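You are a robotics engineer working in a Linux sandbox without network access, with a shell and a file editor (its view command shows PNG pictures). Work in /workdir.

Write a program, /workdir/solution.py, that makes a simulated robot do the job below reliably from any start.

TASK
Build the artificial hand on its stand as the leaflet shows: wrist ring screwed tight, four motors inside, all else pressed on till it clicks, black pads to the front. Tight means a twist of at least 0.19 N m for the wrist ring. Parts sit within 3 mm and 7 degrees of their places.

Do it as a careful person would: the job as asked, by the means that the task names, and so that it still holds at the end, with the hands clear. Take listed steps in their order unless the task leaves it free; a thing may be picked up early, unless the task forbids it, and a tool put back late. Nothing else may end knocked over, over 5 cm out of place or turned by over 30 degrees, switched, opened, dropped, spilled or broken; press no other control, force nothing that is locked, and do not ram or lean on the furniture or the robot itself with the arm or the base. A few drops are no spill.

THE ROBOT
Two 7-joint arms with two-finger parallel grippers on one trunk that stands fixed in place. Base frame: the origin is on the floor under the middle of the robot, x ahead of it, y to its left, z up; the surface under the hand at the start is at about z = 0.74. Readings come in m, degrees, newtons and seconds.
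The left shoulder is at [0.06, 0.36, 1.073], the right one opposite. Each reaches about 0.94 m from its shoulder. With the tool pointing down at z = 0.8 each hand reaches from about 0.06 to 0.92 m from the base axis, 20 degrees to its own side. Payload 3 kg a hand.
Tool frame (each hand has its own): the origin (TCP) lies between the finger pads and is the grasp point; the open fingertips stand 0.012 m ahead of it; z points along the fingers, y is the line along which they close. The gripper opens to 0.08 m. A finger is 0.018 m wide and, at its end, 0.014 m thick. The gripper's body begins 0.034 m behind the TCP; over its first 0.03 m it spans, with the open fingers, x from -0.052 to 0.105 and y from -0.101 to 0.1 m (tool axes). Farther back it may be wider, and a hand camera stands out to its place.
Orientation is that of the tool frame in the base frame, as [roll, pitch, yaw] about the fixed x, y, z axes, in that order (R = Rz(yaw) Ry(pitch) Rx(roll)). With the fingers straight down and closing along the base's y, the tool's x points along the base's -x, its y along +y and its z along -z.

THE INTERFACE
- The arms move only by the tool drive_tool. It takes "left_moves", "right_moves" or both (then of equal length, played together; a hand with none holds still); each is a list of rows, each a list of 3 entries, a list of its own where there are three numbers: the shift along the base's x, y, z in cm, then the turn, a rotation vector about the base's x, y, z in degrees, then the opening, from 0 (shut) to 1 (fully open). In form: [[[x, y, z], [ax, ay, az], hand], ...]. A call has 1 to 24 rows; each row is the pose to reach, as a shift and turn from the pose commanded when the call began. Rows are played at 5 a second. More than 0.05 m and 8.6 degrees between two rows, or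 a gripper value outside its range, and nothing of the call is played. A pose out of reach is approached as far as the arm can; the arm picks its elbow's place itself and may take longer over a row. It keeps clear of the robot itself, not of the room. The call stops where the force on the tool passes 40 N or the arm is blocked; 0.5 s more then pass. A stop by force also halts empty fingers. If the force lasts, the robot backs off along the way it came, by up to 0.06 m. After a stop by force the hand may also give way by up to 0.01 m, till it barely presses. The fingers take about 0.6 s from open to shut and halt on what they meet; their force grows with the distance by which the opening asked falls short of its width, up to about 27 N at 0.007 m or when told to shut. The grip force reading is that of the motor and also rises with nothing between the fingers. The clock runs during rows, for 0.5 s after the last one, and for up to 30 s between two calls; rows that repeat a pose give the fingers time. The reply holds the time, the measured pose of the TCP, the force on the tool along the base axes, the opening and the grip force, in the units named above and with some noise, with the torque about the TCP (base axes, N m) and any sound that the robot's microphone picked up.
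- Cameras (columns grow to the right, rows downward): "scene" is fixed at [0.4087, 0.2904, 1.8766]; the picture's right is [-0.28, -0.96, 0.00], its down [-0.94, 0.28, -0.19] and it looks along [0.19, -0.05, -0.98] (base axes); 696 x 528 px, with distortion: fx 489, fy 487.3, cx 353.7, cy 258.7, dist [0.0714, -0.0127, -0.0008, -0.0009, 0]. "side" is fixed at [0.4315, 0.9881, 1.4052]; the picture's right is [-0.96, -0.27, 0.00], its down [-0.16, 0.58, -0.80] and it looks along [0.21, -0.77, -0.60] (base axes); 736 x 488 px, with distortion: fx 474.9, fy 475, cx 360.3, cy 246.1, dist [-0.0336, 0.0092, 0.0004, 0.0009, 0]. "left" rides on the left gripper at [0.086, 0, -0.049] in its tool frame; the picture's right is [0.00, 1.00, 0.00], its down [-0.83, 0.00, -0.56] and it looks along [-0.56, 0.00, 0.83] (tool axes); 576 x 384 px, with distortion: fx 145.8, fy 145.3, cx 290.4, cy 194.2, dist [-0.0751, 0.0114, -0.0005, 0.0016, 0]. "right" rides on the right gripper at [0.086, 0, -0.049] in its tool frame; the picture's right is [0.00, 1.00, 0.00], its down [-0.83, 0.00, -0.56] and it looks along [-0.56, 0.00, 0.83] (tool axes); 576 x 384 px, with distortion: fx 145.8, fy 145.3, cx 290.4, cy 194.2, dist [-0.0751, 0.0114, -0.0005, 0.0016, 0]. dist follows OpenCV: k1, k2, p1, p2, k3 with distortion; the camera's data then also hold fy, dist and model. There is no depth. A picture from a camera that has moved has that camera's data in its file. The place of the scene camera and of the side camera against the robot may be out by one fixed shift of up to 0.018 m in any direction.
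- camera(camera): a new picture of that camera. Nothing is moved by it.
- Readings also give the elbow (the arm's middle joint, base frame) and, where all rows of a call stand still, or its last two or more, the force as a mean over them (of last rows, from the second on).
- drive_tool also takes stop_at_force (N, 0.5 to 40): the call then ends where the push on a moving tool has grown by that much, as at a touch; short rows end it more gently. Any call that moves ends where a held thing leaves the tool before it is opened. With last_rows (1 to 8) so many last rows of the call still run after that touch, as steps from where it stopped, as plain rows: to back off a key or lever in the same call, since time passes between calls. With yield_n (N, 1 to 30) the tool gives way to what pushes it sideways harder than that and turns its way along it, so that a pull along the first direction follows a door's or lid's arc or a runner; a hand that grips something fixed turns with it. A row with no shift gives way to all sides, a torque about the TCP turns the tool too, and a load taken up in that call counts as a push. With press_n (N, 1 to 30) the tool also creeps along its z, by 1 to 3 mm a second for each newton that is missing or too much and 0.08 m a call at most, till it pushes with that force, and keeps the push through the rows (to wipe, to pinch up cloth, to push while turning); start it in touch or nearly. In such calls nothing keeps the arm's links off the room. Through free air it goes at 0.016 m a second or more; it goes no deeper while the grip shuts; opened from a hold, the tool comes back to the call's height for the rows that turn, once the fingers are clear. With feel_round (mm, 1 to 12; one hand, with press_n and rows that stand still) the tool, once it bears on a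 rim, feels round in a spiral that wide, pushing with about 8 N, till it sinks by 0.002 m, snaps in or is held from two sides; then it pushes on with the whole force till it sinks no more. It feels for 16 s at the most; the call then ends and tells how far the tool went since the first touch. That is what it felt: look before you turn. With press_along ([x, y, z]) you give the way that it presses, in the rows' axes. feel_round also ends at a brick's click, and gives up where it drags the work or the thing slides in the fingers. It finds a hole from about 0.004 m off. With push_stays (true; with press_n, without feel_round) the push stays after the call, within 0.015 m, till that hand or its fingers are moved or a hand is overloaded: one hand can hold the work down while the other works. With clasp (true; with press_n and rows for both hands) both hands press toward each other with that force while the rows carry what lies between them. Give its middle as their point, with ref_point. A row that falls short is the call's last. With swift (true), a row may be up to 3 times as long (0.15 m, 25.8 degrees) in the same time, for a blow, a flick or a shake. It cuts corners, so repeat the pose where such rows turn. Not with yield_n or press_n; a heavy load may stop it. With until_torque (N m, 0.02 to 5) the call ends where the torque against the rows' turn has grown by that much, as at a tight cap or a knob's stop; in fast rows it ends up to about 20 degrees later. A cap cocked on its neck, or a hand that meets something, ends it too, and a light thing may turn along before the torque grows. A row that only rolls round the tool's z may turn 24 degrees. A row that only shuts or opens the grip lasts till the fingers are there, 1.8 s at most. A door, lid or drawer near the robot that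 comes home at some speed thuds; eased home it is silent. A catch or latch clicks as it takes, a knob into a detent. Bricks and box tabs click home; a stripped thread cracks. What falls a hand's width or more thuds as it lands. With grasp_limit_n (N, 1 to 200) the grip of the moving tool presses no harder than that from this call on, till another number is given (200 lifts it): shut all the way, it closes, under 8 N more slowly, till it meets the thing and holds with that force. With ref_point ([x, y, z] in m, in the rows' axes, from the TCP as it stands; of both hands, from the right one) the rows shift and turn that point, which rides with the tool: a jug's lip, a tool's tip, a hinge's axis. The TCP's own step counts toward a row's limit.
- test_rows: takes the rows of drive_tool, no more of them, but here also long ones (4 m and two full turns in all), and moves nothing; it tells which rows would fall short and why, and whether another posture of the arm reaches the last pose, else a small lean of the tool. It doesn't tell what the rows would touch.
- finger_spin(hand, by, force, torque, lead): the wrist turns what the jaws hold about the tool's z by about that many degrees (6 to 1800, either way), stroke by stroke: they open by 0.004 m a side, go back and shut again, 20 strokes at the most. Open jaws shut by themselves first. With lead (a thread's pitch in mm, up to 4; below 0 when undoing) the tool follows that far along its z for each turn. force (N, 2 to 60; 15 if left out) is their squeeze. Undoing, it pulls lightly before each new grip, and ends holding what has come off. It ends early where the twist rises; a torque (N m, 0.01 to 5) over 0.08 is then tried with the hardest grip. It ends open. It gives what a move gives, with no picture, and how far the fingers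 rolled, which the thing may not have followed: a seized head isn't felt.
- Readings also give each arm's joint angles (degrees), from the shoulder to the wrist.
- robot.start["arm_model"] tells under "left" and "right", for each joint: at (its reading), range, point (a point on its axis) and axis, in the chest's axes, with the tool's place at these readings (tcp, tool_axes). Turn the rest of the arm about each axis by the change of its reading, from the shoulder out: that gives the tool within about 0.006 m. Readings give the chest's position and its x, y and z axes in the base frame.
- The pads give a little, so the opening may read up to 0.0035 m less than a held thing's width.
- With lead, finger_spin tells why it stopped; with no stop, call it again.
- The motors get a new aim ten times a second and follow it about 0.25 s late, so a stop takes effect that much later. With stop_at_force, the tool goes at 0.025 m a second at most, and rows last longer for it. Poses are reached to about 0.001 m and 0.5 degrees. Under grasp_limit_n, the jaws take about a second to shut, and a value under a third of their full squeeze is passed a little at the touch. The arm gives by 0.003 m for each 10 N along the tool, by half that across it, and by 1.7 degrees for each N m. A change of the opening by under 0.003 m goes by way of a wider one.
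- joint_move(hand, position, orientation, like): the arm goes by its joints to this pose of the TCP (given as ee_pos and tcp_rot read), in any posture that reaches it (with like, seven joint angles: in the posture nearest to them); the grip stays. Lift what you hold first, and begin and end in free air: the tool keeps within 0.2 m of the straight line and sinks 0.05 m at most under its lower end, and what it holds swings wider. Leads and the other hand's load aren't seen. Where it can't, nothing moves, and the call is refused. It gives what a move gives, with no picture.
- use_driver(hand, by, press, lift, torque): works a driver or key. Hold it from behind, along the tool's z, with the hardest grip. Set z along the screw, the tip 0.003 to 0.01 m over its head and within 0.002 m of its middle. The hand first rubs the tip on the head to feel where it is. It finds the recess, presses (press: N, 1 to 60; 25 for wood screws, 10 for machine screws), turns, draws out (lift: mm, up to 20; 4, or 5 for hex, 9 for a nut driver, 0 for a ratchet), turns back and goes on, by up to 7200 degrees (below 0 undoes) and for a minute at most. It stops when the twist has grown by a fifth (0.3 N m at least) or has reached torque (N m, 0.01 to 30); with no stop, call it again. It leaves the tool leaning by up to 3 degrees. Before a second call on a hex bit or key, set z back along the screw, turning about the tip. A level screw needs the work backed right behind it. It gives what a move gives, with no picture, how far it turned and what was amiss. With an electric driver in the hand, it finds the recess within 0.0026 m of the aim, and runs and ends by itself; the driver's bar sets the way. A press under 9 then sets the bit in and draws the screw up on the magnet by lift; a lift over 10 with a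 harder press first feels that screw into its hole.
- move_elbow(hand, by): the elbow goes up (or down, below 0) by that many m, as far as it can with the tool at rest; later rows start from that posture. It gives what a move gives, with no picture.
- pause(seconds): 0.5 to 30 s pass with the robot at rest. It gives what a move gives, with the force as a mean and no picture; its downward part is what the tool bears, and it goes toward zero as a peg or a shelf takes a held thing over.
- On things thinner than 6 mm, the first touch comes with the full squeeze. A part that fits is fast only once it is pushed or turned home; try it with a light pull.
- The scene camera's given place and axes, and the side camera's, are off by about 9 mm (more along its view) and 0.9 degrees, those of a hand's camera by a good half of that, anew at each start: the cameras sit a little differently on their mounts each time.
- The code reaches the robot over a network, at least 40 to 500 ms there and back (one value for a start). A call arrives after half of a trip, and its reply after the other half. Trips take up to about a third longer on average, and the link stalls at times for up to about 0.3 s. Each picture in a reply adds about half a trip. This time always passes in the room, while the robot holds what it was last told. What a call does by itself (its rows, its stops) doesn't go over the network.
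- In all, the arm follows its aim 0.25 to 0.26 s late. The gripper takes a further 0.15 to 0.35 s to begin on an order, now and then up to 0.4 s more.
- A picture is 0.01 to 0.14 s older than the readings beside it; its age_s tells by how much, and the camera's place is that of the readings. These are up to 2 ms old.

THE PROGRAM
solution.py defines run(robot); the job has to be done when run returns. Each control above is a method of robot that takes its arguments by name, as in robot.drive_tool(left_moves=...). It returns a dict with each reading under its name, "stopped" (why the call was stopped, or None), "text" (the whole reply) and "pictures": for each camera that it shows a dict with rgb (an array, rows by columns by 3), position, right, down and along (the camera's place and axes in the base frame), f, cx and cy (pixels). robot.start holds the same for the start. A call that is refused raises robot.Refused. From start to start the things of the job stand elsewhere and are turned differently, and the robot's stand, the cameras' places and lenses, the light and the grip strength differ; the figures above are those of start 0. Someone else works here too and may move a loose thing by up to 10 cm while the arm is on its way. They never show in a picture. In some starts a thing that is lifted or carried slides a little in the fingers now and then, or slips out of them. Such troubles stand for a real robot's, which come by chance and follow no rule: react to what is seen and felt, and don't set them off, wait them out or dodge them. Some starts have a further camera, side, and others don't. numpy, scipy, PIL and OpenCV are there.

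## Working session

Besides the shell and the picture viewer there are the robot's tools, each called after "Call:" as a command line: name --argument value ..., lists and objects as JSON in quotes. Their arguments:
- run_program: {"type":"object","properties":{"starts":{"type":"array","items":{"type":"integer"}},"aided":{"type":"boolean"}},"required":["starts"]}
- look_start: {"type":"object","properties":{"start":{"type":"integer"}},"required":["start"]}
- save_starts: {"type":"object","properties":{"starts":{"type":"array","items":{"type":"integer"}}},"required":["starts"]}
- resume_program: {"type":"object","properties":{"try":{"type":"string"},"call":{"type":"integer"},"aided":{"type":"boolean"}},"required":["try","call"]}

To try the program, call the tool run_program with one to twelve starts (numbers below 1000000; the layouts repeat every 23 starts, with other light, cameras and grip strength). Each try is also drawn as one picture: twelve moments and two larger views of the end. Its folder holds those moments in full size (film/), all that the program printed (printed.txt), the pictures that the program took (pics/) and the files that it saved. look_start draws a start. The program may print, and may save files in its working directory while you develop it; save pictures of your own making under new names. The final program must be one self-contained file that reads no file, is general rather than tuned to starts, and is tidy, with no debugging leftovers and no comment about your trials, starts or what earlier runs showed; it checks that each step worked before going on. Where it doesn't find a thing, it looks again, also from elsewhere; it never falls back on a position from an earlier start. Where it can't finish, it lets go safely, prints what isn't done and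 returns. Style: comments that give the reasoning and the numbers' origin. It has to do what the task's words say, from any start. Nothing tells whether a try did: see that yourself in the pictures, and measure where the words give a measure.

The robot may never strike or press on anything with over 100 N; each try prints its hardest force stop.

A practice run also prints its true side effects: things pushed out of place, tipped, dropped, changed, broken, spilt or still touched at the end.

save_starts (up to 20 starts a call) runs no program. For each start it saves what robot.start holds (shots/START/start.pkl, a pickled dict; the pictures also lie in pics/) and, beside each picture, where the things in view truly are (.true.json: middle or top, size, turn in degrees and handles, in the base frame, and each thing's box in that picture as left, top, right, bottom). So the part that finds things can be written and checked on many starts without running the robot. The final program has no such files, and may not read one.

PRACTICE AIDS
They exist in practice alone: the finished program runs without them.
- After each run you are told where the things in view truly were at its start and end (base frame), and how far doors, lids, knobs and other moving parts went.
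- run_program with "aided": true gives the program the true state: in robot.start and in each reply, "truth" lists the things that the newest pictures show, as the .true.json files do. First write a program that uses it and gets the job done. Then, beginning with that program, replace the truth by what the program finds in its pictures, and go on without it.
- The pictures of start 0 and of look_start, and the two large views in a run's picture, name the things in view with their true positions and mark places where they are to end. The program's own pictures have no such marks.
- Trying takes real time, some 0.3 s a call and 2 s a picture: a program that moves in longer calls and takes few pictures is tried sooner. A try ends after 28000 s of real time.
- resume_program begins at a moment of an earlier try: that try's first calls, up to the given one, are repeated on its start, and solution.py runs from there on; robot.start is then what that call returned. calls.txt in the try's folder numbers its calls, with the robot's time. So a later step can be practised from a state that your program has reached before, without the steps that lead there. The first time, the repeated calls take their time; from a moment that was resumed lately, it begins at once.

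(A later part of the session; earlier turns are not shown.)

```bash
cd /workdir; cat src/70_job*
```

```text
# ------------------------------------------------------------------------------------------
# Looking and moving
# ------------------------------------------------------------------------------------------

# Tool poses (x, y, heading, tilt) from which the hand cameras see every place within reach from
# several sides: a near row and a far row looking away from the robot, and a row looking back.
SURVEY = {
    'right': [(0.60, -0.31, -20, 0), (0.60, -0.13, 20, 0), (0.60, 0.05, -20, 0), (0.70, 0.02, -85, -10),
              (0.74, -0.13, -25, 5), (0.74, -0.31, 25, 5),
              (0.76, -0.31, 100, -10), (0.79, -0.26, 160, -20), (0.79, -0.06, 190, -20)],
    'left': [(0.60, 0.62, 20, 0), (0.60, 0.44, -20, 0), (0.60, 0.26, 20, 0), (0.60, 0.10, -20, 0), (0.72, 0.03, 60, -5),
             (0.74, 0.13, 10, 5), (0.74, 0.28, -25, 5), (0.74, 0.44, 25, 5), (0.74, 0.62, -25, 5), (0.76, 0.62, -130, -15),
             (0.79, 0.44, -175, -20), (0.79, 0.26, -160, -20), (0.79, 0.08, -190, -20), (0.77, 0.22, -90, -5)]}
SURVEY_HEIGHT = TABLE + 0.135  # the fingertips pass 48 mm over the tallest part
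TOUCH = 3  # N; the force reading is noisy by about half a newton


class Worker:
    """Moves the arms about, one at a time, and keeps the scene up to date."""

    def __init__(self, robot):
        self.link = Link(robot)
        self.arms = [Arm(self.link, side) for side in ('left', 'right')]
        self.cameras = {arm: Camera(arm) for arm in self.arms}
        self.scene = Scene()
        self.planner = Planner(self.scene, self.arms)
        self.out = list(self.arms)  # the arms that aren't parked
        self.move = None  # the move whose part is in the hand
        self.lost = []  # where parts were last known to be before they went missing
        self.aim = None  # the arm and the tool pose that are to blame if something goes wrong now

    def check(self, reply=None):
        """Raises Trouble if the part is no longer in the hand, or if a call was cut short."""
        move = self.move
        if move and move.arm.width < max(move.width - 6 * MM, move.width / 2):
            if move.arm.width > 3 * MM and move.arm.stay(3) and move.arm.width > 3 * MM:  # the fingers take 0.6 s to shut
                move.width, move.held, move.dangling = move.arm.width, shift(0, 0, 0.015) @ move.held, True
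                raise Trouble(f'the {move.thing.kind.name} has slid down, and hangs by a thinner piece')
            # The slip is felt most of a second late, in which the hand goes on by up to 0.12 m.
            way = (move.arm.pose - move.thing.pose)[:2, 3]
            self.lost.append(np.r_[move.arm.pose[:2, 3] - unit(way) * min(np.linalg.norm(way), 0.12), TABLE + 0.02])
            self.scene.suspected += [Thing(move.thing.kind, raised(move.goal, height)) for height in (0, 0.008, 0.018)]
            self.move = self.aim = None
            raise Trouble(f'the {move.thing.kind.name} slipped out')
        if reply and reply['stopped']:
            raise Trouble(reply['stopped'])

    def travel(self, arm, tool, hover, opening=0):
        """Brings a hand to `hover` above a tool pose."""
        goal = raised(tool, hover)
        for other in list(self.out):
            if other is not arm or arm.wound and not self.move:
                self.park(other)
        self.out, self.planner.working = [arm], arm
        # After a long way the arm may be 2 mm off. Where that is too much it stops higher up, and feels its way down.
        points = np.vstack([BODY, finger_points(arm.width), self.load()] if self.move else [BODY, finger_points(opening)])
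        spare = max(self.planner.room().lift(goal, points, 5) + 3 * MM, 0)
        above = raised(goal, spare)
        self.follow(arm, above, opening, 2, hover + spare)
        if spare:
            self.check(arm.play(np.concatenate([[above], blend(above, goal, step=0.005)]), stop_at_force=TOUCH + 1))
        if distance(arm.pose, goal) > 10 * MM or angle_between(arm.pose, goal) > 4:
            raise Trouble(f'the {arm.side} arm fell short')

    def load(self):
        """Points of the part in the hand, in the tool frame."""
        return self.move and carry(self.move.held, self.move.thing.shape.wire(5 * MM))

    def follow(self, arm, goal, opening, settle=0, drop=0):
        up, onward = self.planner.airspace().route(arm, goal, opening, self.load(), drop)
        if len(up) and opening != arm.opening:  # the fingers may still be among the parts
            self.check(arm.play(up[:-1]))
            up = up[:0]
        arm.opening = opening
        reply = arm.play(np.concatenate([up, onward]), settle)
        self.check()
        if reply['stopped']:
            self.scene.suspected.append(Thing(UNKNOWN, shift(*arm.pose[:3, 3])))
            raise Trouble(reply['stopped'])

    def park(self, arm):
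        """High over the table's near corner, out of the other arm's way. Joints that are wound up are unwound."""
        goal = tool_pose((0.58, np.sign(arm.shoulder[1]) * 0.52, TABLE + 0.32), 0, -20)
        try:
            self.follow(arm, goal, arm.opening)
        except Trouble as trouble:  # a move by joints doesn't see the room, so it must start from high up and near by
            print(f'Taking the {arm.side} arm back another way: {trouble}')
            for place in (np.r_[arm.pose[:2, 3], goal[2, 3]], np.r_[goal[0, 3], arm.pose[1, 3], goal[2, 3]]):
                self.check(arm.go(frame(arm.pose[:3, :3], place), 0.025))
            if arm.pose[2, 3] < goal[2, 3] - 0.05:
                raise
        if arm.wound or distance(arm.pose, goal) > 0.02 or abs(arm.joints[2]) > np.radians(15):
            self.check(self.link.call(
                'joint_move', hand=arm.side, like=np.degrees(arm.solve(goal[None])[0][0]).tolist(), position=goal[:3, 3].tolist(),
                orientation=Rotation.from_matrix(goal[:3, :3]).as_euler('xyz', degrees=True).tolist()))
        self.out.remove(arm)

    def pictures(self, viewpoints):
        views = []
        for arm, tool in viewpoints:
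            try:
                self.travel(arm, raised(tool, self.planner.airspace().shortfall(tool)), 0, WIDEST)
                views.append(self.cameras[arm].shoot())
            except Trouble as trouble:
                print(f'A picture is left out: {trouble}')
        return views

    def survey(self, aside=0):
        return self.pictures((arm, tool_pose((x, y + aside, SURVEY_HEIGHT), *turn))
                             for arm in self.arms[::-1] for x, y, *turn in SURVEY[arm.side])

    def look_at(self, point, count, back=0.1, height=0.08):
        return self.pictures(self.planner.viewpoints(point, count, back, height))

    def notice(self, views):
        self.lost += [thing.middle for thing in self.scene.drop_moved(views)]

    def take_stock(self):
        """Finds the stand and all the parts, and takes a closer look at the stand."""
        cameras = list(self.cameras.values())
        for aside in (0, 0.04, -0.04):
            try:
                views = self.survey(aside)
                self.scene.take_stock(cameras, views)
            except Trouble as trouble:
                print(f'Looking again: {trouble}')
            if self.scene.of_kind('stand'):
                break
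        else:
            raise Trouble('the stand was not found')
        self.notice(views)
        stand, = self.scene.of_kind('stand')
        close = self.look_at(stand.middle, 4, 0.14, 0.07)
        stand.views += close
        self.scene.face_stand(stand)
        self.scene.calibrate(cameras)
        self.notice(close)
        self.scene.search(close)  # from low down, what stands on its plate shows against the table
        self.find_lost()
        self.find_missing()
        return stand

    def find_lost(self):
        """Looks for missing parts near where they were lost."""
        while self.lost:
            spot = self.lost.pop()
            looks = [(spot, 4, 0.1, 0.13), (spot, 4, 0.2, 0.13)]
            for palm in self.scene.of_kind('palm'):
                if palm.built and np.linalg.norm((spot - palm.middle)[:2]) < 0.16:
                    # The part may lie on top of the hand, or on the stand's plate, which only shows from low down.
                    x, y, top = *palm.pose[:2, 3], max(thing.top for thing in self.scene.things if thing.built)
                    looks = [looks[0], (np.array([x, y, top]), 4, 0.13, 0.1), looks[1], (np.array([x, y, TABLE + 0.02]), 5, 0.15, 0.03)]
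            for look in looks:
                if self.scene.missing():
                    self.search(self.look_at(*look))
        self.inspect()

    def find_missing(self):
        """Looks for them everywhere."""
        for aside in (0.04, -0.04):
            if self.scene.missing():
                self.search(self.survey(aside))
        self.find_lost()

    def search(self, views):
        self.notice(views)
        self.scene.search(views)

    def inspect(self):
        """Whatever could be taken for something else, or be turned another way, is found anew from close by."""
        count = 0
        while len(doubtful := [thing for thing in self.scene.loose if thing.doubtful]) > count:
            count = len(doubtful)
            doubtful.sort(key=lambda thing: thing.middle[1])
            views = [view for thing in doubtful for view in self.look_at(thing.middle, 3, 0.09, 0.06)]
            self.scene.things = [thing for thing in self.scene.things if thing not in doubtful]
            self.scene.search(views + list({id(view): view for thing in doubtful for view in thing.views}.values()))
        for thing in self.scene.things:
            thing.doubtful = False


# ------------------------------------------------------------------------------------------
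# Handling the parts
# ------------------------------------------------------------------------------------------

STRAIGHT_DOWN = [0, 0, -1]


class Builder(Worker):
    def pick(self, move):
        """Takes the part up, unless a close look shows it so far off that the move must be planned anew."""
        arm, thing, planned, skewed = move.arm, move.thing, move.pick, any(move.skew)
        entry = self.planner.entry(thing, planned, move.pick_opening)
        hover = max(thing.top + 0.024 - (planned @ entry)[2, 3], 0.025)  # the fingertips' corners reach 15 mm past the TCP
        self.aim = arm, planned
        self.travel(arm, planned @ entry, hover, move.pick_opening)
        self.confirm(thing, self.cameras[arm].shoot())
        if distance(planned, move.pick) > 3 * MM or angle_between(planned, move.pick) > 6:
            return False
        arm.go(raised(move.pick @ entry, hover - 0.008))
        if not arm.go(move.pick @ entry, 0.005, stop_at_force=TOUCH + 1)['stopped'] and entry is BACK:
            arm.go(move.pick, 0.005, stop_at_force=TOUCH + 1)
        gripped = arm.pose[2, 3] < move.pick[2, 3] + 3 * MM
        x, _, z = (inverse(arm.pose) @ move.pick)[:3, 3]  # the arm's own error; along y the fingers centre the part
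        if gripped:
            arm.set_fingers(0)
            if skewed:  # the part swings into line once its foot is off the table
                arm.go(raised(arm.pose, 8 * MM), 0.004)
            gripped = abs(arm.width - move.width) < (6 if skewed else 4) * MM
            if skewed and not gripped:
                arm.go(move.pick, 0.004, stop_at_force=TOUCH)
        if not gripped:
            arm.set_fingers(move.pick_opening)
            self.withdraw(arm, entry, hover)
            self.lose(thing)
            raise Trouble(f'the fingers did not close on the {thing.kind.name} as meant')
        move.held = move.gripped = shift(x, 0, z) @ move.held
        self.scene.things.remove(thing)
        self.move = move
        if not move.threaded:
            self.check(arm.go(raised(arm.pose, 0.026), 0.013))  # clear of a rack's pegs
            self.regard_held()
        return True

    def withdraw(self, arm, entry, rise):
        if entry is BACK:
            arm.go(arm.pose @ BACK, 0.015)
        arm.go(raised(arm.pose, rise), 0.015)

    def shove(self, shove):
        arm, thing = shove.arm, shove.thing
        entry, hover = shift(*shove.out) @ shove.start, max(thing.top + 0.03 - shove.start[2, 3], 0.03)
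        self.aim = arm, shove.start
        self.travel(arm, entry, hover, shove.opening)
        arm.go(raised(entry, -4 * MM * shove.dragging), 0.004, stop_at_force=TOUCH)
        down = arm.pose[2, 3] < entry[2, 3] + 3 * MM
        if down and shove.dragging:
            arm.go(raised(shove.end, (arm.pose - shove.start)[2, 3]), 0.002, press_n=2, press_along=STRAIGHT_DOWN)
        elif down and shove.out.any() and arm.go(shove.start, 0.004, stop_at_force=TOUCH)['stopped']:
            arm.go(entry, 0.01)
        elif down:
            arm.go(shove.end, 0.004, stop_at_force=TOUCH + 1)  # the parts weigh little: more means that it is stuck
            arm.go(shift(*0.008 * unit((shove.start - shove.end)[:3, 3])) @ arm.pose)
            arm.go(shift(*shove.out) @ arm.pose, 0.01)
        arm.go(raised(arm.pose, hover), 0.02)
        self.planner.failures.append(self.aim)
        self.lose(thing)

    def lose(self, thing):
        if thing in self.scene.things:
            self.scene.things.remove(thing)
            self.lost.append(thing.middle)

    def confirm(self, thing, view):
        """Checks in a close picture that a part is still where it was and faces that way, and corrects its pose."""
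        item, = self.scene.evidence([view], thing)
        if item.gain(thing.kind, thing.pose[None])[1, 0] < 20:  # pixels; a neighbour hides it, so the fingers must tell
            return
        steps = itertools.product(*[np.arange(-12, 13, 3) * MM] * 2, [0], [0], [0], np.radians([-15, 0, 15]))
        poses = np.array([moved_about(thing.pose, thing.middle, np.array(step)) for step in steps])
        poses = [thing.pose, *poses[np.argsort(-item.gain(thing.kind, poses, 2)[0])[:5]], *look_alikes(thing, thing.kind)]
        pose, support = refit(item, thing.kind, poses, self.scene.others(thing), reaches=(4, 3, 2, 2),
                              spread=(3, 3, 0, 0, 0, 6))
        before, thing.pose = thing.pose, min(pose @ thing.kind.twins, key=lambda twin: angle_between(twin, thing.pose))
        self.notice([view])
        mistaken = any(other.built and overlap(thing, other) for other in self.scene.of_kind(thing.kind.name))
        if support < 0.25 or mistaken or angle_between(before, thing.pose) > 45 or thing not in self.scene.things:
            self.lose(thing)
            raise Trouble(f'the {thing.kind.name} is not where it was')

    def regard_held(self):
        """Finds how far the part has slid between the pads.

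        One picture can't tell a slide down from one sideways, so it is taken to have followed its weight.
        """
        move = self.move
        item, = self.scene.evidence([self.cameras[move.arm].shoot()])
        self.check()
        tool = item.view.tool
        most = 8 * MM - carry(move.gripped, move.thing.shape.corners)[:, 2].min()  # farther, and it would have left the pads
< truncated lines 281-285 >
...erse(tool) @ pose

    def has_room(self, move):
        """Whether the hand can still bring the part to its goal as it holds it now."""
        room = self.planner.room()
        costs, openings = room.rate(move.put[None], np.array([move.width]), np.array([move.span]))
        return np.isfinite(costs + room.reach_costs(move.arm, move.put[None]))[0]

    def let_go(self, rise):
        """Opens, rises clear and enters the part in the scene at its goal."""
        move, self.move = self.move, None
        move.thing.pose, move.thing.views = move.goal, []
        self.scene.things.append(move.thing)
        move.arm.set_fingers(move.put_opening)
        self.withdraw(move.arm, self.planner.entry(move.thing, move.put, move.put_opening), rise)

    def set_down(self):
        move = self.move
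        arm = move.arm
        self.planner.shunned.append(move.goal[:3, 3])
        self.travel(arm, move.put, 0.025)
        if not move.dangling:
            self.regard_held()
            self.check(arm.go(raised(move.put, 0.012)))
        arm.go(raised(move.put, -0.02 if move.dangling else -6 * MM), 0.003, stop_at_force=TOUCH - 1)
        self.check()
        arm.go(raised(arm.pose, max(arm.push - 1, 0) * 0.3 * MM))  # the arm gives 0.3 mm for each newton
        self.let_go(max(move.thing.shape.radius, 0.03))
        self.planner.shunned.pop()
        move.thing.cleared = move.cost < NO_WAY_ON
        if lay_flat(move.thing.kind, move.goal)[1] > 1 or any(move.skew) or move.dangling:  # it may have dropped anyhow
            self.lose(move.thing)

    def lower_onto(self, step):
        """Brings the part over its place and down till it touches. Returns the tool's pose once it is home."""
        move = self.move
        arm, planned = move.arm, move.goal @ inverse(move.gripped)
        self.aim = arm, planned
        self.travel(arm, move.put, step.depth + 0.011)
        self.regard_held()
        if (distance(move.put, planned) > 3 * MM or angle_between(move.put, planned) > 4) and not self.has_room(move):
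            raise Trouble(f'the {step.kind.name} has shifted too far in the fingers')
        home = move.put
        for height in (step.depth + 0.004, -1 * MM):  # the second leg starts with the arm's error taken out
            arm.go(raised(home, height), 0.004, stop_at_force=TOUCH)
            self.check()
        return home

    def press(self, force, **options):
        self.move.arm.stay(4, press_n=force, press_along=STRAIGHT_DOWN, **options)
        self.check()

    def back_off(self, step, home):
        arm = self.move.arm
        self.check(arm.go(raised(arm.pose, home[2, 3] + step.depth + 0.008 - arm.pose[2, 3]), 0.008))

    def press_on(self, step):
        """Puts the part in the hand into its place; all but the motors click in there, at about 8 N."""
        def clicked():
            return latches and 'snap' in self.link.sounds[heard:]

        arm, latches, heard = self.move.arm, step.kind.latches, len(self.link.sounds)
        for _ in range(2):
            home = self.lower_onto(step)
            touched = (arm.pose - home)[2, 3]
            if not clicked() and touched > 4 * MM:
                self.press(5, feel_round=4)
            if not clicked() and 5 * MM < (arm.pose - home)[2, 3] < touched - 3 * MM:
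                # Feeling round has tipped it between the pads, and it has gone in aslant. Back over the place it stands straight.
                self.check(arm.go(raised(home, (arm.pose - home)[2, 3]), 0.001))
                self.press(5)
            seated = arm.pose[2, 3] < home[2, 3] + 5 * MM and np.linalg.norm((arm.pose - home)[:2, 3]) < 6 * MM
            for force in (10, 16, 22) if latches else (4,):
                if seated and not clicked():
                    self.press(force)
            if clicked() or seated and not latches and abs(arm.pose[2, 3] - home[2, 3]) < 4 * MM:
                self.let_go(0.03)
                if clicked() and self.link.sounds[-1] == 'pop':
                    raise Trouble(f'the {step.kind.name} has come loose again')
                return
            self.back_off(step, home)
        raise Trouble(f'the {step.kind.name} did not go home')

    def screw_on(self, step):
        """Sets the ring on the thread, which begins 15 mm above its place, and spins it tight."""
        move = self.move
        arm = move.arm
        home, stop = move.put if move.threaded else self.lower_onto(step), None
        for options in ({}, {'feel_round': 3}):
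            if arm.pose[2, 3] > home[2, 3] + 10 * MM:
                self.press(4, **options)
        if arm.pose[2, 3] < home[2, 3] + 17 * MM:
            stop = self.spin(1, 0.3)  # a good margin over the 0.19 N m that is asked for
            if 'twist' in stop and self.ring_gap() < 2.5 * MM:
                move.put_opening = 0.07
                return self.let_go(0.05)
            self.spin(-1, 0.6)  # it is cocked, or beside the thread: off with it
            arm.set_fingers(0)
        self.back_off(step, home)
        if stop == '':  # it looks the same both ways up, but upside down it turns on and on
            self.put_aside(move.goal)
            move.thing.pose = move.thing.pose @ shift(*2 * RING.middle) @ about('x', 180)
        raise Trouble('the wrist ring did not screw home')

    def spin(self, way, torque):
        """Turns the ring along its thread of 2 mm pitch. Returns why it stopped."""
        for _ in range(3):  # a call makes three turns, and the thread takes three or four
            stop = self.link.call('finger_spin', hand=self.move.arm.side, by=way * 1500, lead=way * 2, torque=torque, force=15)['stopped']
            if stop:
                return stop
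        return ''

    def ring_gap(self):
        """How far above its place a picture shows the ring."""
        move = self.move
        item, = self.scene.evidence([self.cameras[move.arm].shoot()])
        poses = np.array([raised(move.goal, height * MM) for height in range(0, 16, 3)])
        return (refit(item, move.thing.kind, poses, [], spread=(0.3, 0.3, 2, 0.3, 0.3, 0))[0] - move.goal)[2, 3]

    def put_aside(self, place):
        """After trouble: sets the part in the hand down on a free spot."""
        move = self.move
        picks = np.full((len(self.arms), 1, len(move.thing.kind.grips.costs)), np.inf)
        picks[self.arms.index(move.arm), 0, move.grip] = 0
        move.thing.pose = move.arm.pose @ move.held
        other = self.planner.staging(move.thing, place, self.scene.things, picks=(picks, np.zeros(picks.shape[1:])))
        if other is None:
            raise Trouble(f'there is no place to set the {move.thing.kind.name} down')
        move.goal, move.put_opening, move.cost = other.goal, other.put_opening, other.cost
        self.set_down()


class Job(Builder):
    def __init__(self, robot):
        super().__init__(robot)
        self.steps, self.done = leaflet_steps(range(4)), 0
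        self.origin = None  # the palm's frame on the stand
        self.shoves = 0  # made in this step

    def run(self):
        stand = self.take_stock()
        self.origin, self.scene.handled = stand.pose @ PALM_ON_STAND, True
        # Far fingers first: the hand leans towards its shoulder, over the places that are still free.
        shoulder = min((arm.shoulder for arm in self.arms), key=lambda point: np.linalg.norm(point - stand.middle))
        self.steps = leaflet_steps(range(4)[::-1 if (stand.middle - shoulder) @ stand.pose[:3, 0] > 0 else 1])
        for step in self.steps:
            self.carry_out(step)
            self.done += 1

    def carry_out(self, step):
        """Works at a step till it is done. After trouble it clears the hand, looks again and plans anew."""
        place, troubles, searches = self.origin @ step.place, 0, 0
        self.planner.failures, self.scene.suspected, self.shoves = [], [], 0
        for _ in range(60):
            self.aim = None
            try:
                if self.move:
                    self.put_aside(place)
                self.find_lost()
                if not self.candidates(step) and searches < 2:
                    searches += 1
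                    self.find_missing()
                    if not self.candidates(step):  # it may have dropped onto its place; the look before the grip will tell
                        self.scene.things.append(Thing(step.kind, raised(place, 2 * MM)))
                move, final = self.next_move(step, place)
                if isinstance(move, Shove):
                    self.shoves += 1
                    self.shove(move)
                elif self.pick(move):
                    if final:
                        (self.screw_on if step.kind.name == 'wrist ring' else self.press_on)(step)
                        move.thing.built = True
                        return
                    self.set_down()
            except Trouble as trouble:
                print(f'{step.kind.name}: {trouble}')
                self.planner.failures += [self.aim] * bool(self.aim)
                troubles += 1
                if troubles == 12:
                    break
        raise Trouble(f'the {step.kind.name} could not be fitted')

    def candidates(self, step):
        return [thing for thing in self.scene.loose if thing.kind is step.kind]

    def outlook(self, thing):
        """A part's place, and the things that will stand about when its turn comes; of like parts, the last one's."""
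        if thing.kind is self.steps[self.done].kind:
            return self.origin @ self.steps[self.done].place, self.scene.others(thing)
        last = max(k for k, step in enumerate(self.steps) if step.kind is thing.kind)
        coming = [Thing(step.kind, self.origin @ step.place) for step in self.steps[self.done:last]]
        return self.origin @ self.steps[last].place, coming + [other for other in self.scene.things if other not in self.scene.loose]

    def in_the_way(self, thing):
        """Whether a part must be moved now: the spinning fingers would hit it, or the built hand will shut it in."""
        if self.done == 0:
            points = carry(inverse(self.origin) @ thing.pose, thing.kind.skin[0])
            if ((np.linalg.norm(points[:, :2], axis=1) < 0.062) & (points[:, 2] > -0.03)).any():
                return True
        if not thing.cleared:
            picks = self.planner.picks(thing, Room(self.scene.floor, self.outlook(thing)[1]))[0]
            thing.cleared = (picks.min(1) + thing.kind.grips.costs).min() < 5
        return not thing.cleared

    def next_move(self, step, place):
        """The move to make next, and whether it ends in the step's place."""
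        for thing in sorted(self.scene.loose, key=lambda thing: -thing.top):
            if thing.kind is not step.kind and self.in_the_way(thing):
                move = self.staging(thing) or self.unblocking([thing]) or self.skewed_staging(thing) or self.shoving(thing)
                if move:
                    return move, False
                thing.cleared = True
        things = self.candidates(step)
        things = [thing for thing in things if thing.foot > TABLE + 0.03] or things  # one that lies on the hand is in the way
        if not things:
            raise Trouble('none is to be found')
        direct = cheapest(self.planner.direct(thing, place) for thing in things)
        if direct:  # one that has failed twice before is tried from another spot
            tries = sum(arm is direct.arm and distance(tool, direct.pick) < 0.03 for arm, tool in self.planner.failures)
            move = tries > 1 and cheapest(map(self.staging, things), NO_WAY_ON)
            return (move, False) if move else (direct, True)
        move = (cheapest(map(self.staging, things), NO_WAY_ON) or self.unblocking(things, place)
                or cheapest(map(self.skewed_staging, things), NO_WAY_ON) or cheapest(map(self.shoving, things)))
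        if move is None:
            for thing in things:  # it may have been seen wrongly
                self.lose(thing)
            raise Trouble('no way to grip it was found')
        return move, False

    def shoving(self, thing):
        return self.planner.roll(thing) or self.planner.shove(thing, self.outlook(thing)[0]) if self.shoves < 8 else None

    def staging(self, thing, avoided=()):
        return self.planner.staging(thing, *self.outlook(thing), avoided)

    def skewed_staging(self, thing, avoided=()):
        return self.planner.skewed_staging(thing, *self.outlook(thing), avoided)

    def unblocking(self, things, place=None):
        """A move of a neighbour that keeps the hand from some like parts, or from their place."""
        def freedom(*gone):
            """Of the two, fetching and fitting, how many are possible once some neighbours are gone."""
            fetched = any(np.isfinite(self.planner.picks(thing, self.planner.room(thing, *gone))[0].min()) for thing in things)
            fitted = place is None or np.isfinite(self.planner.fits(things[0].kind, place, self.planner.room(*things, *gone))[0].min())
            return int(fetched) + int(fitted)

        def gap(other):
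            return min(np.linalg.norm((other.middle - point)[:2]) for point in points)

        points = [thing.middle for thing in things] + ([] if place is None else [place[:3, 3]])
        near = [other for other in self.scene.loose if other not in things and gap(other) < NEIGHBOURHOOD]
        if freedom(*near) > freedom():
            for other in sorted(near, key=lambda other: (-freedom(other), gap(other))):
                move = self.staging(other, points) or self.skewed_staging(other, points)
                if move:
                    return move
        return None

    def finish(self):
        """Puts down whatever is still in the hand, and takes both hands away."""
        try:
            if self.move:
                self.put_aside(self.origin)
        except Trouble as trouble:
            print(f'Letting go where the part is: {trouble}')
        try:
            if self.move:
                arm = self.move.arm
                arm.go(raised(arm.pose, TABLE + 0.015 - arm.pose[2, 3]), 0.005, stop_at_force=TOUCH)
                self.let_go(0.05)
            for arm in list(self.out):
                self.park(arm)
        except Trouble as trouble:
            print(f'The hands could not be taken away: {trouble}')


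def run(robot):
    job = Job(robot)
    try:
        job.run()
    except Exception as trouble:  # whatever it was, the hands must still let go and clear the table
        print(f'Giving up: {trouble!r}')
    job.finish()
    left = [step.kind.name for step in job.steps[job.done:]]
    print('Not done: ' + ', '.join(left) if left else 'Every part is fitted.')
    if job.link.sounds.count('snap') - job.link.sounds.count('pop') < sum(step.kind.latches for step in job.steps[:job.done]):
        print('A part was heard to come loose after it had clicked in.')
```

```bash
cd /workdir; cat src/60_planning*
```

```text
# ------------------------------------------------------------------------------------------
# Planning. Everything is treated as solid down to the table, so that where the hand fits, it
# can also come and go straight from above.
# ------------------------------------------------------------------------------------------

# Margins in mm round the fingers and round the rest of the hand, and what it costs to have no more.
GRADES = ((1, 1, 5), (2, 2, 2), (4, 4, 0.7), (4, 12, 0))
FULL_STRETCH = 0.716
STEEPEST = 61  # the tool's lean, beyond which the wrist comes near the table
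HEADROOM = 15 * MM  # over what the hand passes; a part may slide down a little on the way
BACK = shift(0, 0, -0.045)  # along the tool's axis, far enough to get the fingers out from under a part's overhang
NEIGHBOURHOOD = 0.16  # the gripper's body is 0.2 m wide; a part farther off than this isn't in its way
NO_WAY_ON = 40  # the cost of setting a part down where its next move can't start from
# Where no square grip is to be had, the hand comes askew, and the closing fingers turn and tip the part into line.
SKEWS = list(itertools.product((0, -15, 15, -30, 30, -40, 40), (0, -8, 8, -14, 14, -24, 24, -36, 36)))[1:]
FINGERTIP_TURNS = np.array([tool_pose((0, 0, 0), heading, tilt) @ about('z', roll) for heading in range(0, 360, 20)
                            for tilt in (0, 20, 32, 45, 55, -25, -45, -58) for roll in ((0, -13, 13) if tilt else (0,))])


def askew(tools, turn, tip):
    """Tool poses turned about the vertical and tipped about their own x, both through the TCP."""
    return frame((about('z', turn) @ tools @ about('x', tip))[..., :3, :3], tools[..., :3, 3])


class Room:
    """The heights of all that the hand must keep clear of."""

    def __init__(self, floor, things):
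        self.maps = {0: height_map(floor, things)}

    def widened(self, margin):
        """The map with everything wider by `margin` mm; squares and crosses by turns come close to a disc."""
        known = max(key for key in self.maps if key <= margin)
        heights = self.maps[known]
        for step in range(known, margin):
            heights = cv2.dilate(heights, cv2.getStructuringElement((cv2.MORPH_RECT, cv2.MORPH_CROSS)[step % 2], (3, 3)))
        self.maps[margin] = heights
        return heights

    def coarse(self):
        """Maps in cells of 8 mm with everything wider by 60 mm, and by 92 mm."""
        return [cv2.dilate(self.widened(12)[::8, ::8].copy(), cv2.getStructuringElement(cv2.MORPH_ELLIPSE, (size, size)))
                for size in (13, 21)]

    def lift(self, tools, points, margin):
        """By how much each tool pose is too low for points that ride with it."""
        points = carry(tools.astype(np.float32), points.astype(np.float32))
        return (look_up(self.widened(margin), points) - points[..., 2]).max(-1)

    def shortfall(self, tools):
        """By how much each tool pose must be raised for the open hand to hover there."""
        return np.maximum(self.lift(tools, np.vstack([BODY, finger_points(WIDEST)]), 12) + HEADROOM, 0)

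    def bumps(self, thing, poses):
        """Whether a part would run into something in other poses. What it seems to touch already doesn't count."""
        lifts = self.lift(np.concatenate([thing.pose[None], poses]), thing.kind.skin[0], 1)
        return lifts[1:] > max(lifts[0], 0) + 2 * MM

    def forearm_lift(self, arm, joints):
        """By how much the forearm and the wrist, 60 mm in radius, are too low: as they are, and if the elbow drifts aside."""
        _, points, axes = arm.chain(joints)
        spine = points[:, 3, None] + np.linspace(0.3, 1, 7)[:, None] * (points[:, 5] - points[:, 3])[:, None]
        spine = np.concatenate([spine, points[:, 6, None], points[:, 5, None] + [[-0.04], [0.04]] * axes[:, 5, None]], 1)
        return [(look_up(chart, spine) + 0.06 - spine[..., 2]).max(1) for chart in self.coarse]

    def rate(self, tools, widths, spans):
        """The cost of gripping or letting go at each tool pose (endless: no room), and how wide to open."""
        costs, openings, alive = np.full(len(tools), np.inf), np.zeros(len(tools)), np.arange(len(tools))
        for fingers, body, cost in GRADES:
            # Fingers that lean sideways need more room to come down past the part.
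            opening = np.minimum(spans + 2 * (fingers + 2) * MM + 0.05 * np.abs(tools[:, 2, 1]), WIDEST)
            for gap in (opening, widths):
                alive = alive[self.lift(tools[alive], finger_points(gap[alive]), fingers) < -2 * MM]
            alive = alive[self.lift(tools[alive], BODY, body) < -(2 + body / 2) * MM]
            costs[alive], openings[alive] = cost, opening[alive]
        return costs, openings

    def admits(self, tools, openings):
        """Whether the open hand can come straight down to each tool pose."""
        return np.maximum(self.lift(tools, finger_points(openings), 2), self.lift(tools, BODY, 2)) < 0

    def reach_costs(self, arm, tools, rise=0.045):
        """The cost for an arm to work at each tool pose; it must also be able to rise from there."""
        costs = np.full(len(tools), np.inf)
        stretch = np.maximum(arm.stretch(tools), arm.stretch(raised(tools, rise)) - 1 * MM)
        near = np.flatnonzero(stretch < FULL_STRETCH)
        if len(near):
            joints, reached = arm.solve(tools[near])
            lift, lift_aside = self.forearm_lift(arm, joints)
            reached &= lift < 0
            roll = (joints[:, 6] - arm.limits[6].mean()) / np.ptp(arm.limits[6]) * 2
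            cost = (np.maximum(stretch[near] - 0.69, 0) / 0.02) ** 2 + 0.3 * roll ** 2 + 2 * roll ** 12
            cost += 2 * (joints[:, 1] < np.radians(8))  # with the upper arm upright, the shoulder may flip over
            cost += np.clip(lift_aside / 0.015, 0, 3)
            costs[near[reached]] = cost[reached]
        return costs

    def route(self, arm, goal, opening, load=None, drop=0):
        """Tool poses that lead straight up, and those that lead on over everything to a goal.

        On the second leg the fingers go to `opening`; at its end the arm must be able to sink by `drop`.
        `load` are points of the part in the hand. It is carried low and over the table, so that it comes
        to no harm if it slips out.
        """
        start, turn, routes = arm.pose, arm.turn_to(goal), []
        points = np.vstack([BODY, *finger_points(np.linspace(arm.width, opening, 3))] if load is None
                           else [BODY, finger_points(arm.width), load])
        # The way bows towards the robot, round what is tall or far. A leaning tool may have to be
        # righted on the way, to keep the wrist from flipping.
        for bow, erect in itertools.product((0, 0.07, 0.14, 0.21), {False, max(lean_of(start), lean_of(goal)) > 15}):
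            count = len(blend(start, goal, turn, count=int((distance(start, goal) + 2.5 * bow) / 0.035) + 1, erect=erect))
            fine = np.concatenate([start[None], blend(start, goal, turn, count=4 * count, erect=erect)])
            nearest_x = min(start[0, 3], goal[0, 3], 0.55 if load is None else 0.58)
            fine[:, 0, 3] = np.maximum(fine[:, 0, 3] - bow * np.sin(np.linspace(0, np.pi, len(fine))), nearest_x)
            if load is not None:
                fine[:, 2, 3] = min(start[2, 3], goal[2, 3])
            elif distance(start, goal) > 0.06:  # over any loose part, also one that was moved unseen
                fine[:, 2, 3] = np.maximum(fine[:, 2, 3], TABLE + 0.095)
            needed = fine[:, 2, 3] + np.maximum(self.lift(fine, points, 12) + HEADROOM, 0)
            rows, heights = fine[::4], ndimage.maximum_filter1d(needed, 7)[::4]
            heights[[0, -1]] = np.maximum(heights[[0, -1]], [start[2, 3], goal[2, 3]])
            apart = np.abs(np.arange(count + 1) - np.arange(count + 1)[:, None])
            for _ in range(2):
                heights = np.minimum(np.maximum.accumulate(heights), np.maximum.accumulate(heights[::-1])[::-1])
                rows[:, 2, 3] = heights = (heights - 0.025 * apart).max(1)
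                joints, misses = arm.track(np.concatenate([rows, [raised(goal, -drop)]]))
                lifts = self.forearm_lift(arm, joints)[0]
                heights = heights + np.maximum(lifts[:-1], 0)
                if lifts[:-1].max() < 0:
                    break
            flips = flipped(joints).any() and not flipped(arm.joints)
            if misses[2:].max() < 10 * MM and max(lifts[2:]) < 20 * MM:
                routes.append((count + 200 * rows[:, 2, 3].max() + 100 * flips, rows))
                if not flips and rows[:, 2, 3].max() < max(start[2, 3], goal[2, 3]) + 0.06:
                    break
        if not routes:
            raise Trouble(f'the {arm.side} arm has no way there')
        rows = min(routes, key=lambda route: route[0])[1]
        # The arm lags behind its aim and would cut the corners, so it is given a row's rest at both.
        up = [blend(start, rows[0], step=0.025), rows[:1]] if distance(start, rows[0]) > 4 * MM else [rows[:0]]
        down = [rows[-1:], blend(rows[-1], goal, step=0.025)] if distance(rows[-1], goal) > 1 * MM else []
        return np.concatenate(up), np.concatenate([rows[1:]] + down)


class Underpass(Room):
    """The room with the built hand as a ceiling, under which the fingers can reach in from the side."""

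    def __init__(self, floor, things):
        over = [thing for thing in things if thing.built and thing.kind.name != 'wrist ring']
        super().__init__(floor, [thing for thing in things if thing not in over])
        self.ceiling = cv2.erode(height_map(FLAT + 1, over, -1), cv2.getStructuringElement(cv2.MORPH_ELLIPSE, (9, 9)))

    def fits_under(self, tools, opening):
        """Whether the hand stays 4 mm clear of the ceiling at each tool pose."""
        points = carry(tools.astype(np.float32), np.vstack([BODY_SKIN, finger_points(opening)]).astype(np.float32))
        return (points[..., 2] < look_up(self.ceiling, points) - 4 * MM).all(-1)


@functools.cache
def landings(kind):
    """The poses in which a part may be set down, the best first.

    With each come the turns that it needs from there to stand, and the cost of each grip on the bare
    table. Where the hand can't tip it all the way, it is let go leaning, and drops onto its foot.
    """
    leans, grips, bare = np.array([12, -12, 24, -24]), kind.grips, Room(FLAT, [])
    poses = np.concatenate([kind.rests, about('x', leans) @ kind.rests[0], about('y', leans) @ kind.rests[0]])
    poses[:, 2, 3] -= carry(poses, kind.shape.corners)[..., 2].min(1)
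    turns = np.r_[0, np.full(len(kind.rests) - 1, 9), np.tile(np.abs(leans) / 30, 2)]
    tools = raised(poses, TABLE)[:, None] @ grips.poses
    costs = np.where(lean_of(tools) < STEEPEST, (lean_of(tools) / 35) ** 2, np.inf)
    for row, poses_of_tool in zip(costs, tools):
        near = np.isfinite(row)
        row[near] += bare.rate(poses_of_tool[near], grips.widths[near], grips.spans[near])[0]
    linked = np.isfinite(costs[:, None] + costs).any(-1)
    for _ in kind.rests:
        turns = np.minimum(turns, np.where(linked, turns + 1, 9).min(1))
    return [(poses[k], turns[k], costs[k]) for k in np.argsort(turns, kind='stable')]


class Move:
    """A part's way from where it is to a goal, in one hand."""

    def __init__(self, thing, arm, grip, twin, goal, openings, cost):
        self.thing, self.arm, self.grip, self.twin, self.goal, self.cost = thing, arm, grip, twin, goal, cost
        self.pick_opening, self.put_opening = openings
        grips = thing.kind.grips
        self.width, self.span = grips.widths[grip], grips.spans[grip]
        self.gripped = self.held = inverse(grips.poses[grip])  # the part in the tool frame, at first and now
        self.skew, self.dangling = (0, 0), False
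        # A ring that has dropped over the post may have caught the thread, and must not be pulled at.
        self.threaded = thing.kind.name == 'wrist ring' and thing.upright and goal[2, 3] > TABLE + 0.03 and distance(thing.pose, goal) < 0.017

    @property
    def pick(self):
        return askew(self.thing.pose @ self.twin @ self.thing.kind.grips.poses[self.grip], *self.skew)

    @property
    def put(self):
        return self.goal @ inverse(self.held)


class Shove:
    """A push with the fingertips, from one tool pose to another: against a part's side, or `dragging` it by its top.

    `out` is the level way from these poses to where the hand can come down and rise.
    """

    def __init__(self, thing, arm, start, end, cost, opening=0, out=np.zeros(3), dragging=False):
        self.thing, self.arm, self.start, self.end, self.cost = thing, arm, start, end, cost
        self.opening, self.out, self.dragging = opening, out, dragging


def cheapest(moves, limit=np.inf):
    return min((move for move in moves if move and move.cost < limit), key=lambda move: move.cost, default=None)


class Planner:
    def __init__(self, scene, arms):
        self.scene, self.arms = scene, arms
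        self.working = None  # the arm that is out over the table
        self.shunned = []  # spots where setting a part down went wrong
        self.failures = []  # arms and tool poses with which something went wrong in this step

    def room(self, *left_out):
        return Room(self.scene.floor, [thing for thing in self.scene.things if thing not in left_out])

    def airspace(self):
        """The room for passing over the table, where what is only suspected counts too."""
        return Room(self.scene.floor, self.scene.things + self.scene.suspected)

    def work_costs(self, room, tools, rise=0.045):
        """For each arm, the cost of working at tool poses. What is like a failed attempt comes last."""
        costs = np.array([room.reach_costs(arm, tools, rise) + (lean_of(tools) / 35) ** 2 for arm in self.arms])
        alike = np.zeros(costs.shape)
        for arm, tool in self.failures * bool(len(tools)):
            alike[self.arms.index(arm)] += (distance(tools, tool) < 0.03) & (angle_between(tools, tool) < 25)
        return costs + 4 * alike ** 2

    def rate(self, room, kind, poses, wanted=True, steepest=STEEPEST, skew=(0, 0), rise=0.045):
        """Costs by arm, pose of the part and grip, and the openings that go with them."""
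        tools, slant = askew(poses[:, None] @ kind.grips.poses, *skew), np.radians(np.hypot(*skew))
        spans = kind.grips.spans / np.cos(slant) + 0.02 * np.tan(slant)  # what is between the fingers is 20 mm deep
        near = np.any([arm.stretch(tools) < FULL_STRETCH for arm in self.arms], 0)
        tried = np.nonzero((lean_of(tools) < steepest) & near & wanted)
        space, openings = np.full(near.shape, np.inf), np.zeros(near.shape)
        space[tried], openings[tried] = room.rate(tools[tried], kind.grips.widths[tried[1]], spans[tried[1]])
        free, costs = np.isfinite(space), np.full((len(self.arms),) + near.shape, np.inf)
        costs[:, free] = space[free] + self.work_costs(room, tools[free], rise)
< truncated lines 251-254 >
...cking a thing up. Where the fingers can't come down past it, they must slide in from behind."""
        poses, grips, itself = thing.pose @ thing.kind.twins, thing.kind.grips.poses, Room(FLAT, [thing])
        costs, openings = self.rate(room, thing.kind, poses, wanted, skew=skew)
        twin, grip = np.nonzero(np.isfinite(costs).any(0))
        tools = askew(poses[twin] @ grips[grip], *skew)
        clash = ~itself.admits(tools, openings[twin, grip])
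        if not any(skew):
            costs[:, twin[clash], grip[clash]] += 3
            clash[clash] = ~self.way_behind(thing, room, tools[clash], openings[twin, grip][clash])
        else:  # the part needs room to swing, and the higher finger must not slip over its top
            clash |= room.bumps(thing, shift(0, 0, 8 * MM) @ tools @ inverse(grips[grip]))
            clash |= tools[:, 2, 3] + thing.kind.grips.widths[grip] / 2 * np.abs(tools[:, 2, 1]) > thing.top - 4 * MM
        costs[:, twin[clash], grip[clash]] = np.inf
        return costs, openings

    def way_behind(self, thing, room, tools, openings):
        """Whether the hand can come down behind each tool pose and slide in from there."""
        free = [room.admits(tools @ shift(*share * BACK[:3, 3]), openings) for share in (0.33, 0.67, 1)]
        return np.all(free, 0) & Room(FLAT, [thing]).admits(tools @ BACK, openings)

    def entry(self, thing, tool, opening):
        """The tool pose, in the frame of a gripping one, that the open hand comes straight down to, and rises from."""
        tools, openings = tool[None], np.array([opening])
        if Room(FLAT, [thing]).admits(tools, openings) or not self.way_behind(thing, self.room(thing), tools, openings):
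            return np.eye(4)
        return BACK

    def fits(self, kind, place, room):
        """Costs of putting a part into its place, over those next to it.

        The ring is spun about the tool's axis; for the others, 30 degrees of lean still press well.
        """
        rise = max(room.lift(place[None], kind.shape.corners, 12)[0] + HEADROOM, 0.045)
        costs, openings = self.rate(room, kind, place @ kind.twins, steepest=1 if kind.name == 'wrist ring' else 31, rise=rise)
        twin, grip = np.nonzero(np.isfinite(costs).any(0) & kind.latches)
        tools = place @ kind.twins[twin] @ kind.grips.poses[grip]
        # The part may sit 3 mm deeper between the fingers than planned, and they must not land before it clicks.
        lifts = [room.lift(tools, finger_points(gap), 1) for gap in (openings[twin, grip], kind.grips.widths[grip])]
        costs[:, twin, grip] += np.maximum(*lifts) > -5 * MM
        return costs, openings

    def join(self, thing, picks, puts, goals):
        """The cheapest move out of ways to pick a thing up and ways to put it down; None if there is none."""
        change = np.array([0.5 * (arm is not self.working) for arm in self.arms])
        totals = picks[0].min(1) + puts[0].min(1) + thing.kind.grips.costs + change[:, None]
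        arm, grip = np.unravel_index(totals.argmin(), totals.shape)
        if np.isinf(totals[arm, grip]):
            return None
        twin, goal = picks[0][arm, :, grip].argmin(), puts[0][arm, :, grip].argmin()
        return Move(thing, self.arms[arm], grip, thing.kind.twins[twin], goals[goal],
                    (picks[1][twin, grip], puts[1][goal, grip]), totals[arm, grip])

    def direct(self, thing, place):
        room = self.room(thing)
        fits = self.fits(thing.kind, place, room)
        return self.join(thing, self.picks(thing, room, np.isfinite(fits[0]).any((0, 1))), fits, place @ thing.kind.twins)

    def spots(self, thing, room, place, avoided):
        """Free places for a part, well inside the table and clear of the growing hand; the handiest first."""
        cells = grid(10 * CELL, TABLE).reshape(-1, 3)
        space = look_up(room_around(room.widened(0)[::2, ::2] < TABLE + MM), cells) - thing.shape.radius / 1.3
        to_place = np.linalg.norm((cells - place[:3, 3])[:, :2], axis=1)
        costs = to_place + 0.3 * np.linalg.norm((cells - thing.middle)[:, :2], axis=1) + 4 * np.maximum(0.05 - space, 0)
        costs[(space < 0.012) | (to_place < 0.13) | (look_up(room_around(self.scene.top), cells) < 0.05)] = np.inf
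        costs[np.min([arm.stretch(frame(DOWN[:3, :3], cells)) for arm in self.arms], 0) > FULL_STRETCH] = np.inf
        for spot in self.shunned:
            costs += 0.3 * (np.linalg.norm((cells - spot)[:, :2], axis=1) < 0.06)
        for point in avoided:
            costs[np.linalg.norm((cells - point)[:, :2], axis=1) < NEIGHBOURHOOD] = np.inf
        while np.isfinite(costs.min()):
            spot = cells[costs.argmin()]
            costs[np.linalg.norm(cells - spot, axis=1) < 0.035] = np.inf
            yield spot

    def staging(self, thing, place, later, avoided=(), picks=None):
        """A move that sets a part down where it can go to its place from, or can at least be stood up.

        `later` are the things that will be in the way when its turn comes, `avoided` points to keep away from.
        """
        kind, room, then = thing.kind, self.room(thing), Room(self.scene.floor, later)
        picks = picks or self.picks(thing, room)
        fits, best = self.fits(kind, place, then)[0].min(1), None
        for rest, turns, rest_costs in landings(kind):
            # Of the grips that suit both the part as it is and this way of resting, the best few for each arm.
            costs = picks[0].min(1) + kind.grips.costs + rest_costs
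            wanted = (np.isfinite(costs) & (costs <= np.sort(costs)[:, 11:12])).any(0)
            if turns < 1:
                settled, ways_on = kind.rests[0], fits
            else:
                settled, ways_on = rest, np.min([[costs + 5 * fewer] for _, fewer, costs in landings(kind) if fewer < turns], 0)
            good = 0
            for spot in itertools.islice(self.spots(thing, room, place, avoided), 40 * wanted.any()):
                turned = shift(*spot) @ ANY_TURN
                puts = self.rate(room, kind, turned @ rest, wanted)
                if np.isinf(picks[0].min(1) + puts[0].min(1)).all():
                    continue
                onward = self.rate(then, kind, turned @ settled, np.isfinite(ways_on).any(0))[0]
                onward = np.minimum((onward + (ways_on + kind.grips.costs)[:, None]).min((0, 2)), NO_WAY_ON)
                if kind.twins is ANY_TURN and turns < 1:
                    onward[:] = onward.min()
                move = self.join(thing, picks, (puts[0] + onward[:, None] + 5 * turns, puts[1]), turned @ rest)
                best = move if best is None or move.cost < best.cost - 0.3 else best
                good += move.cost < NO_WAY_ON
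                if good == 4:
                    break
            if best and (good or turns < 1):
                break
        return best

    def skewed_staging(self, thing, place, later, avoided=()):
        """The same with the hand askew, by as little as leaves it a fair margin. Tipping a part is riskier than turning it."""
        room, moves = self.room(thing), []
        for turn, tip in SKEWS:
            picks = self.picks(thing, room, skew=(turn, tip))
            moves.append(((picks[0].min(1) + thing.kind.grips.costs).min() + np.hypot(turn / 3, tip) / 6, picks, (turn, tip)))
        for cost, picks, skew in sorted(moves, key=lambda move: move[0]):
            move = self.staging(thing, place, later, avoided, picks) if np.isfinite(cost) else None
            if move:
                move.skew = skew
                return move
        return None

    def roll(self, thing):
        """For a part that no grip suits as it lies: the fingertips bear on its top and draw it over towards its foot."""
        if max(landings(thing.kind), key=lambda landing: (landing[0] @ thing.kind.twins)[:, 2, :3].dot(thing.pose[2, :3]).max())[1] < 9:
            return None
        way = unit(np.cross(thing.pose[:3, 0], [0, 0, 1]))
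        way *= -np.sign(way @ thing.pose[:3, 2])
        corners, stroke = carry(thing.pose, thing.shape.corners), 0.7 * (thing.top - thing.foot) * way  # turns it by 40 degrees
        return self.drag(thing, self.room(thing), corners[corners[:, 2] > thing.top - 1.5 * MM].mean(0), stroke)

    def drag(self, thing, room, point, stroke, surcharge=0):
        """A stroke with the fingertips bearing on a point of a part's top; None if the hand has no room for it."""
        starts = frame(FINGERTIP_TURNS[:, :3, :3], point)
        tips = carry(FINGERTIP_TURNS, finger_points(0))
        starts[:, :3, 3] -= [points[points[:, 2] < points[:, 2].min() + MM].mean(0) for points in tips]
        ends = shift(*stroke) @ starts
        costs = np.maximum(*(self.work_costs(room, tools) + room.rate(raised(tools, -3 * MM), *np.zeros((2, len(tools))))[0]
                             for tools in (starts, ends)))
        arm, k = np.unravel_index(costs.argmin(), costs.shape)
        return cheapest([Shove(thing, self.arms[arm], starts[k], ends[k], costs[arm, k] + surcharge, dragging=True)])

    def shove(self, thing, place):
        """For a part that can't be gripped: a push towards a free spot, or to where it can be; None if there is none.

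        Under the built hand only one finger of the open hand reaches it, with the camera passing beside the palm.
        """
        room, itself, under = self.room(thing), Room(FLAT, [thing]), Underpass(self.scene.floor, self.scene.others(thing))
        spot, inside = next(self.spots(thing, room, place, ()), place[:3, 3]), room_around(self.scene.top)
        length, options, drags = np.clip(thing.shape.radius, 0.03, 0.045), [], []
        for way in about('z', np.arange(0, 360, 20))[:, :3, 0]:
            stages = frame(place=np.linspace(0.2, 1, 5)[:, None] * length * way) @ thing.pose
            moved = Thing(thing.kind, stages[-1])
            if under.bumps(thing, stages).any() or look_up(inside, moved.middle) < 0.05:
                continue
            prospect = min(self.picks(moved, room)[0].min(), 15) - 4 * way @ unit(spot - thing.middle)
            # Dragging needs less reach than pushing, but is less sure: the part may roll or swing round.
            drags.append(self.drag(thing, room, np.r_[thing.middle[:2], thing.top], length * way, prospect + 5))
            for opening, side in ((0, 0), (WIDEST, 1), (WIDEST, -1)):
                paths, overlaps = self.strokes(thing, under, itself, length * way, opening, side)
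                costs = np.maximum(self.work_costs(room, paths[:, 0]), self.work_costs(room, paths[:, -1]))
                costs += 0.02 / overlaps + prospect + abs(side)
                options += [(costs[arm, k], self.arms[arm], paths[k], opening) for arm, k in np.argwhere(np.isfinite(costs))]
        for cost, arm, path, opening in sorted(options, key=lambda option: option[0]):
            hand = np.vstack([BODY, finger_points(opening)])
            for out in np.arange(0, 0.1, 0.012)[:, None] * unit(-path[0, :3, 2] * [1, 1, 0]):
                tools = shift(*out) @ path
                if max(under.lift(tools, hand, 2).max(), itself.lift(tools[0], hand, 1)) > 0 or not under.fits_under(tools, opening).all():
                    break
                if room.admits(raised(tools, -2 * MM), opening).all() and room.lift(tools, BODY, 4).max() < 0:
                    if np.isfinite(room.reach_costs(arm, tools[[0, -1]])).all():
                        return cheapest(drags + [Shove(thing, arm, path[0], path[-1], cost, opening, out)])
                    break
        return cheapest(drags)

    def strokes(self, thing, under, itself, stroke, opening, side):
        """Paths of the tool on which the fingertip on one `side`, or both, push a part; and how far down its side they reach.

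        The fingertip starts 8 mm behind the part, as low as it may go all the way.
        """
        way, fingers, turns = unit(stroke), finger_points(opening), FINGERTIP_TURNS
        turns = turns[np.any([arm.stretch(shift(*thing.middle) @ turns) < FULL_STRETCH + 0.04 for arm in self.arms], 0)]
        tips = carry(turns, fingers[(fingers[:, 2] > -9 * MM) & (side * fingers[:, 1] >= 0)])
        lowest = tips[..., 2] < tips[..., 2].min(1, keepdims=True) + 8 * MM
        centres = (tips * lowest[..., None]).sum(1) / lowest.sum(1, keepdims=True)
        rear = ((carry(thing.pose, thing.shape.corners) - thing.middle) @ way).min() - 8 * MM
        places = thing.middle - centres + way * (rear - ((tips - centres[:, None]) @ way).max(1, keepdims=True))
        paths = frame(place=np.linspace(0, 1, 6)[:, None] * (stroke + 8 * MM * way)) @ frame(turns[:, :3, :3], places)[:, None]
        lifts = np.max([under.lift(paths, fingers, 2).max(1) + 3 * MM, under.lift(paths, BODY, 4).max(1) + 5 * MM,
                        itself.lift(paths[:, 0], fingers, 2), itself.lift(paths, BODY, 2).max(1)], 0)
        paths[..., 2, 3] += lifts[:, None]
        overlaps = thing.top - paths[:, 0, 2, 3] - tips[..., 2].min(1)
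        good = overlaps > 5 * MM
        good[good] = under.fits_under(paths[good], opening).all(1)
        return paths[good], overlaps[good]

    def viewpoints(self, point, count, back, height):
        """Arms and tool poses from which the hand cameras see a point from different sides.

        The camera is `back` from it and `height` above it, or as near to that as the room and the arms allow.
        """
        room, views, camera = self.airspace(), [], np.array([0.086, 0, -0.049])
        headings, tilts, farther = np.array(list(itertools.product(range(0, 360, 20), (0, 20, 35), (0, 0.03, 0.06, 0.12)))).T
        tools = np.array([tool_pose(point + [0, 0, height], heading, tilt) for heading, tilt in zip(headings, tilts)])
        tools[:, :3, 3] -= tools[:, :3, :3] @ camera + (back + farther)[:, None] * about('z', headings)[:, :3, 0]
        tools[:, 2, 3] += room.shortfall(tools)
        probes = point + 0.02 * about('z', np.arange(0, 360, 45))[:, :3, 0]
        eyes, built = carry(tools, camera[None])[:, 0], [thing for thing in self.scene.things if thing.built]
        hidden = [np.any([thing.hides(eye, probes) for thing in built + [Thing(OPEN_HAND, tool)]], 0).mean()
                  for eye, tool in zip(eyes, tools)]
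        costs = 50 * np.linalg.norm(eyes - point, axis=1) + 8 * np.array(hidden)
        costs = np.array([costs + room.reach_costs(arm, tools) + (arm is not self.working) for arm in self.arms])
        for _ in range(count):
            arm, k = np.unravel_index(costs.argmin(), costs.shape)
            if np.isfinite(costs[arm, k]):
                views.append((self.arms[arm] is not self.working, self.arms[arm].solve(tools[k:k + 1])[0][0, 6], self.arms[arm], tools[k]))
                costs += 8 * np.maximum(1 - np.abs(wrap(headings - headings[k])) * count / 360, 0)
                costs[:, headings == headings[k]] = np.inf
        return [view[2:] for view in sorted(views, key=lambda view: view[:2])]
```

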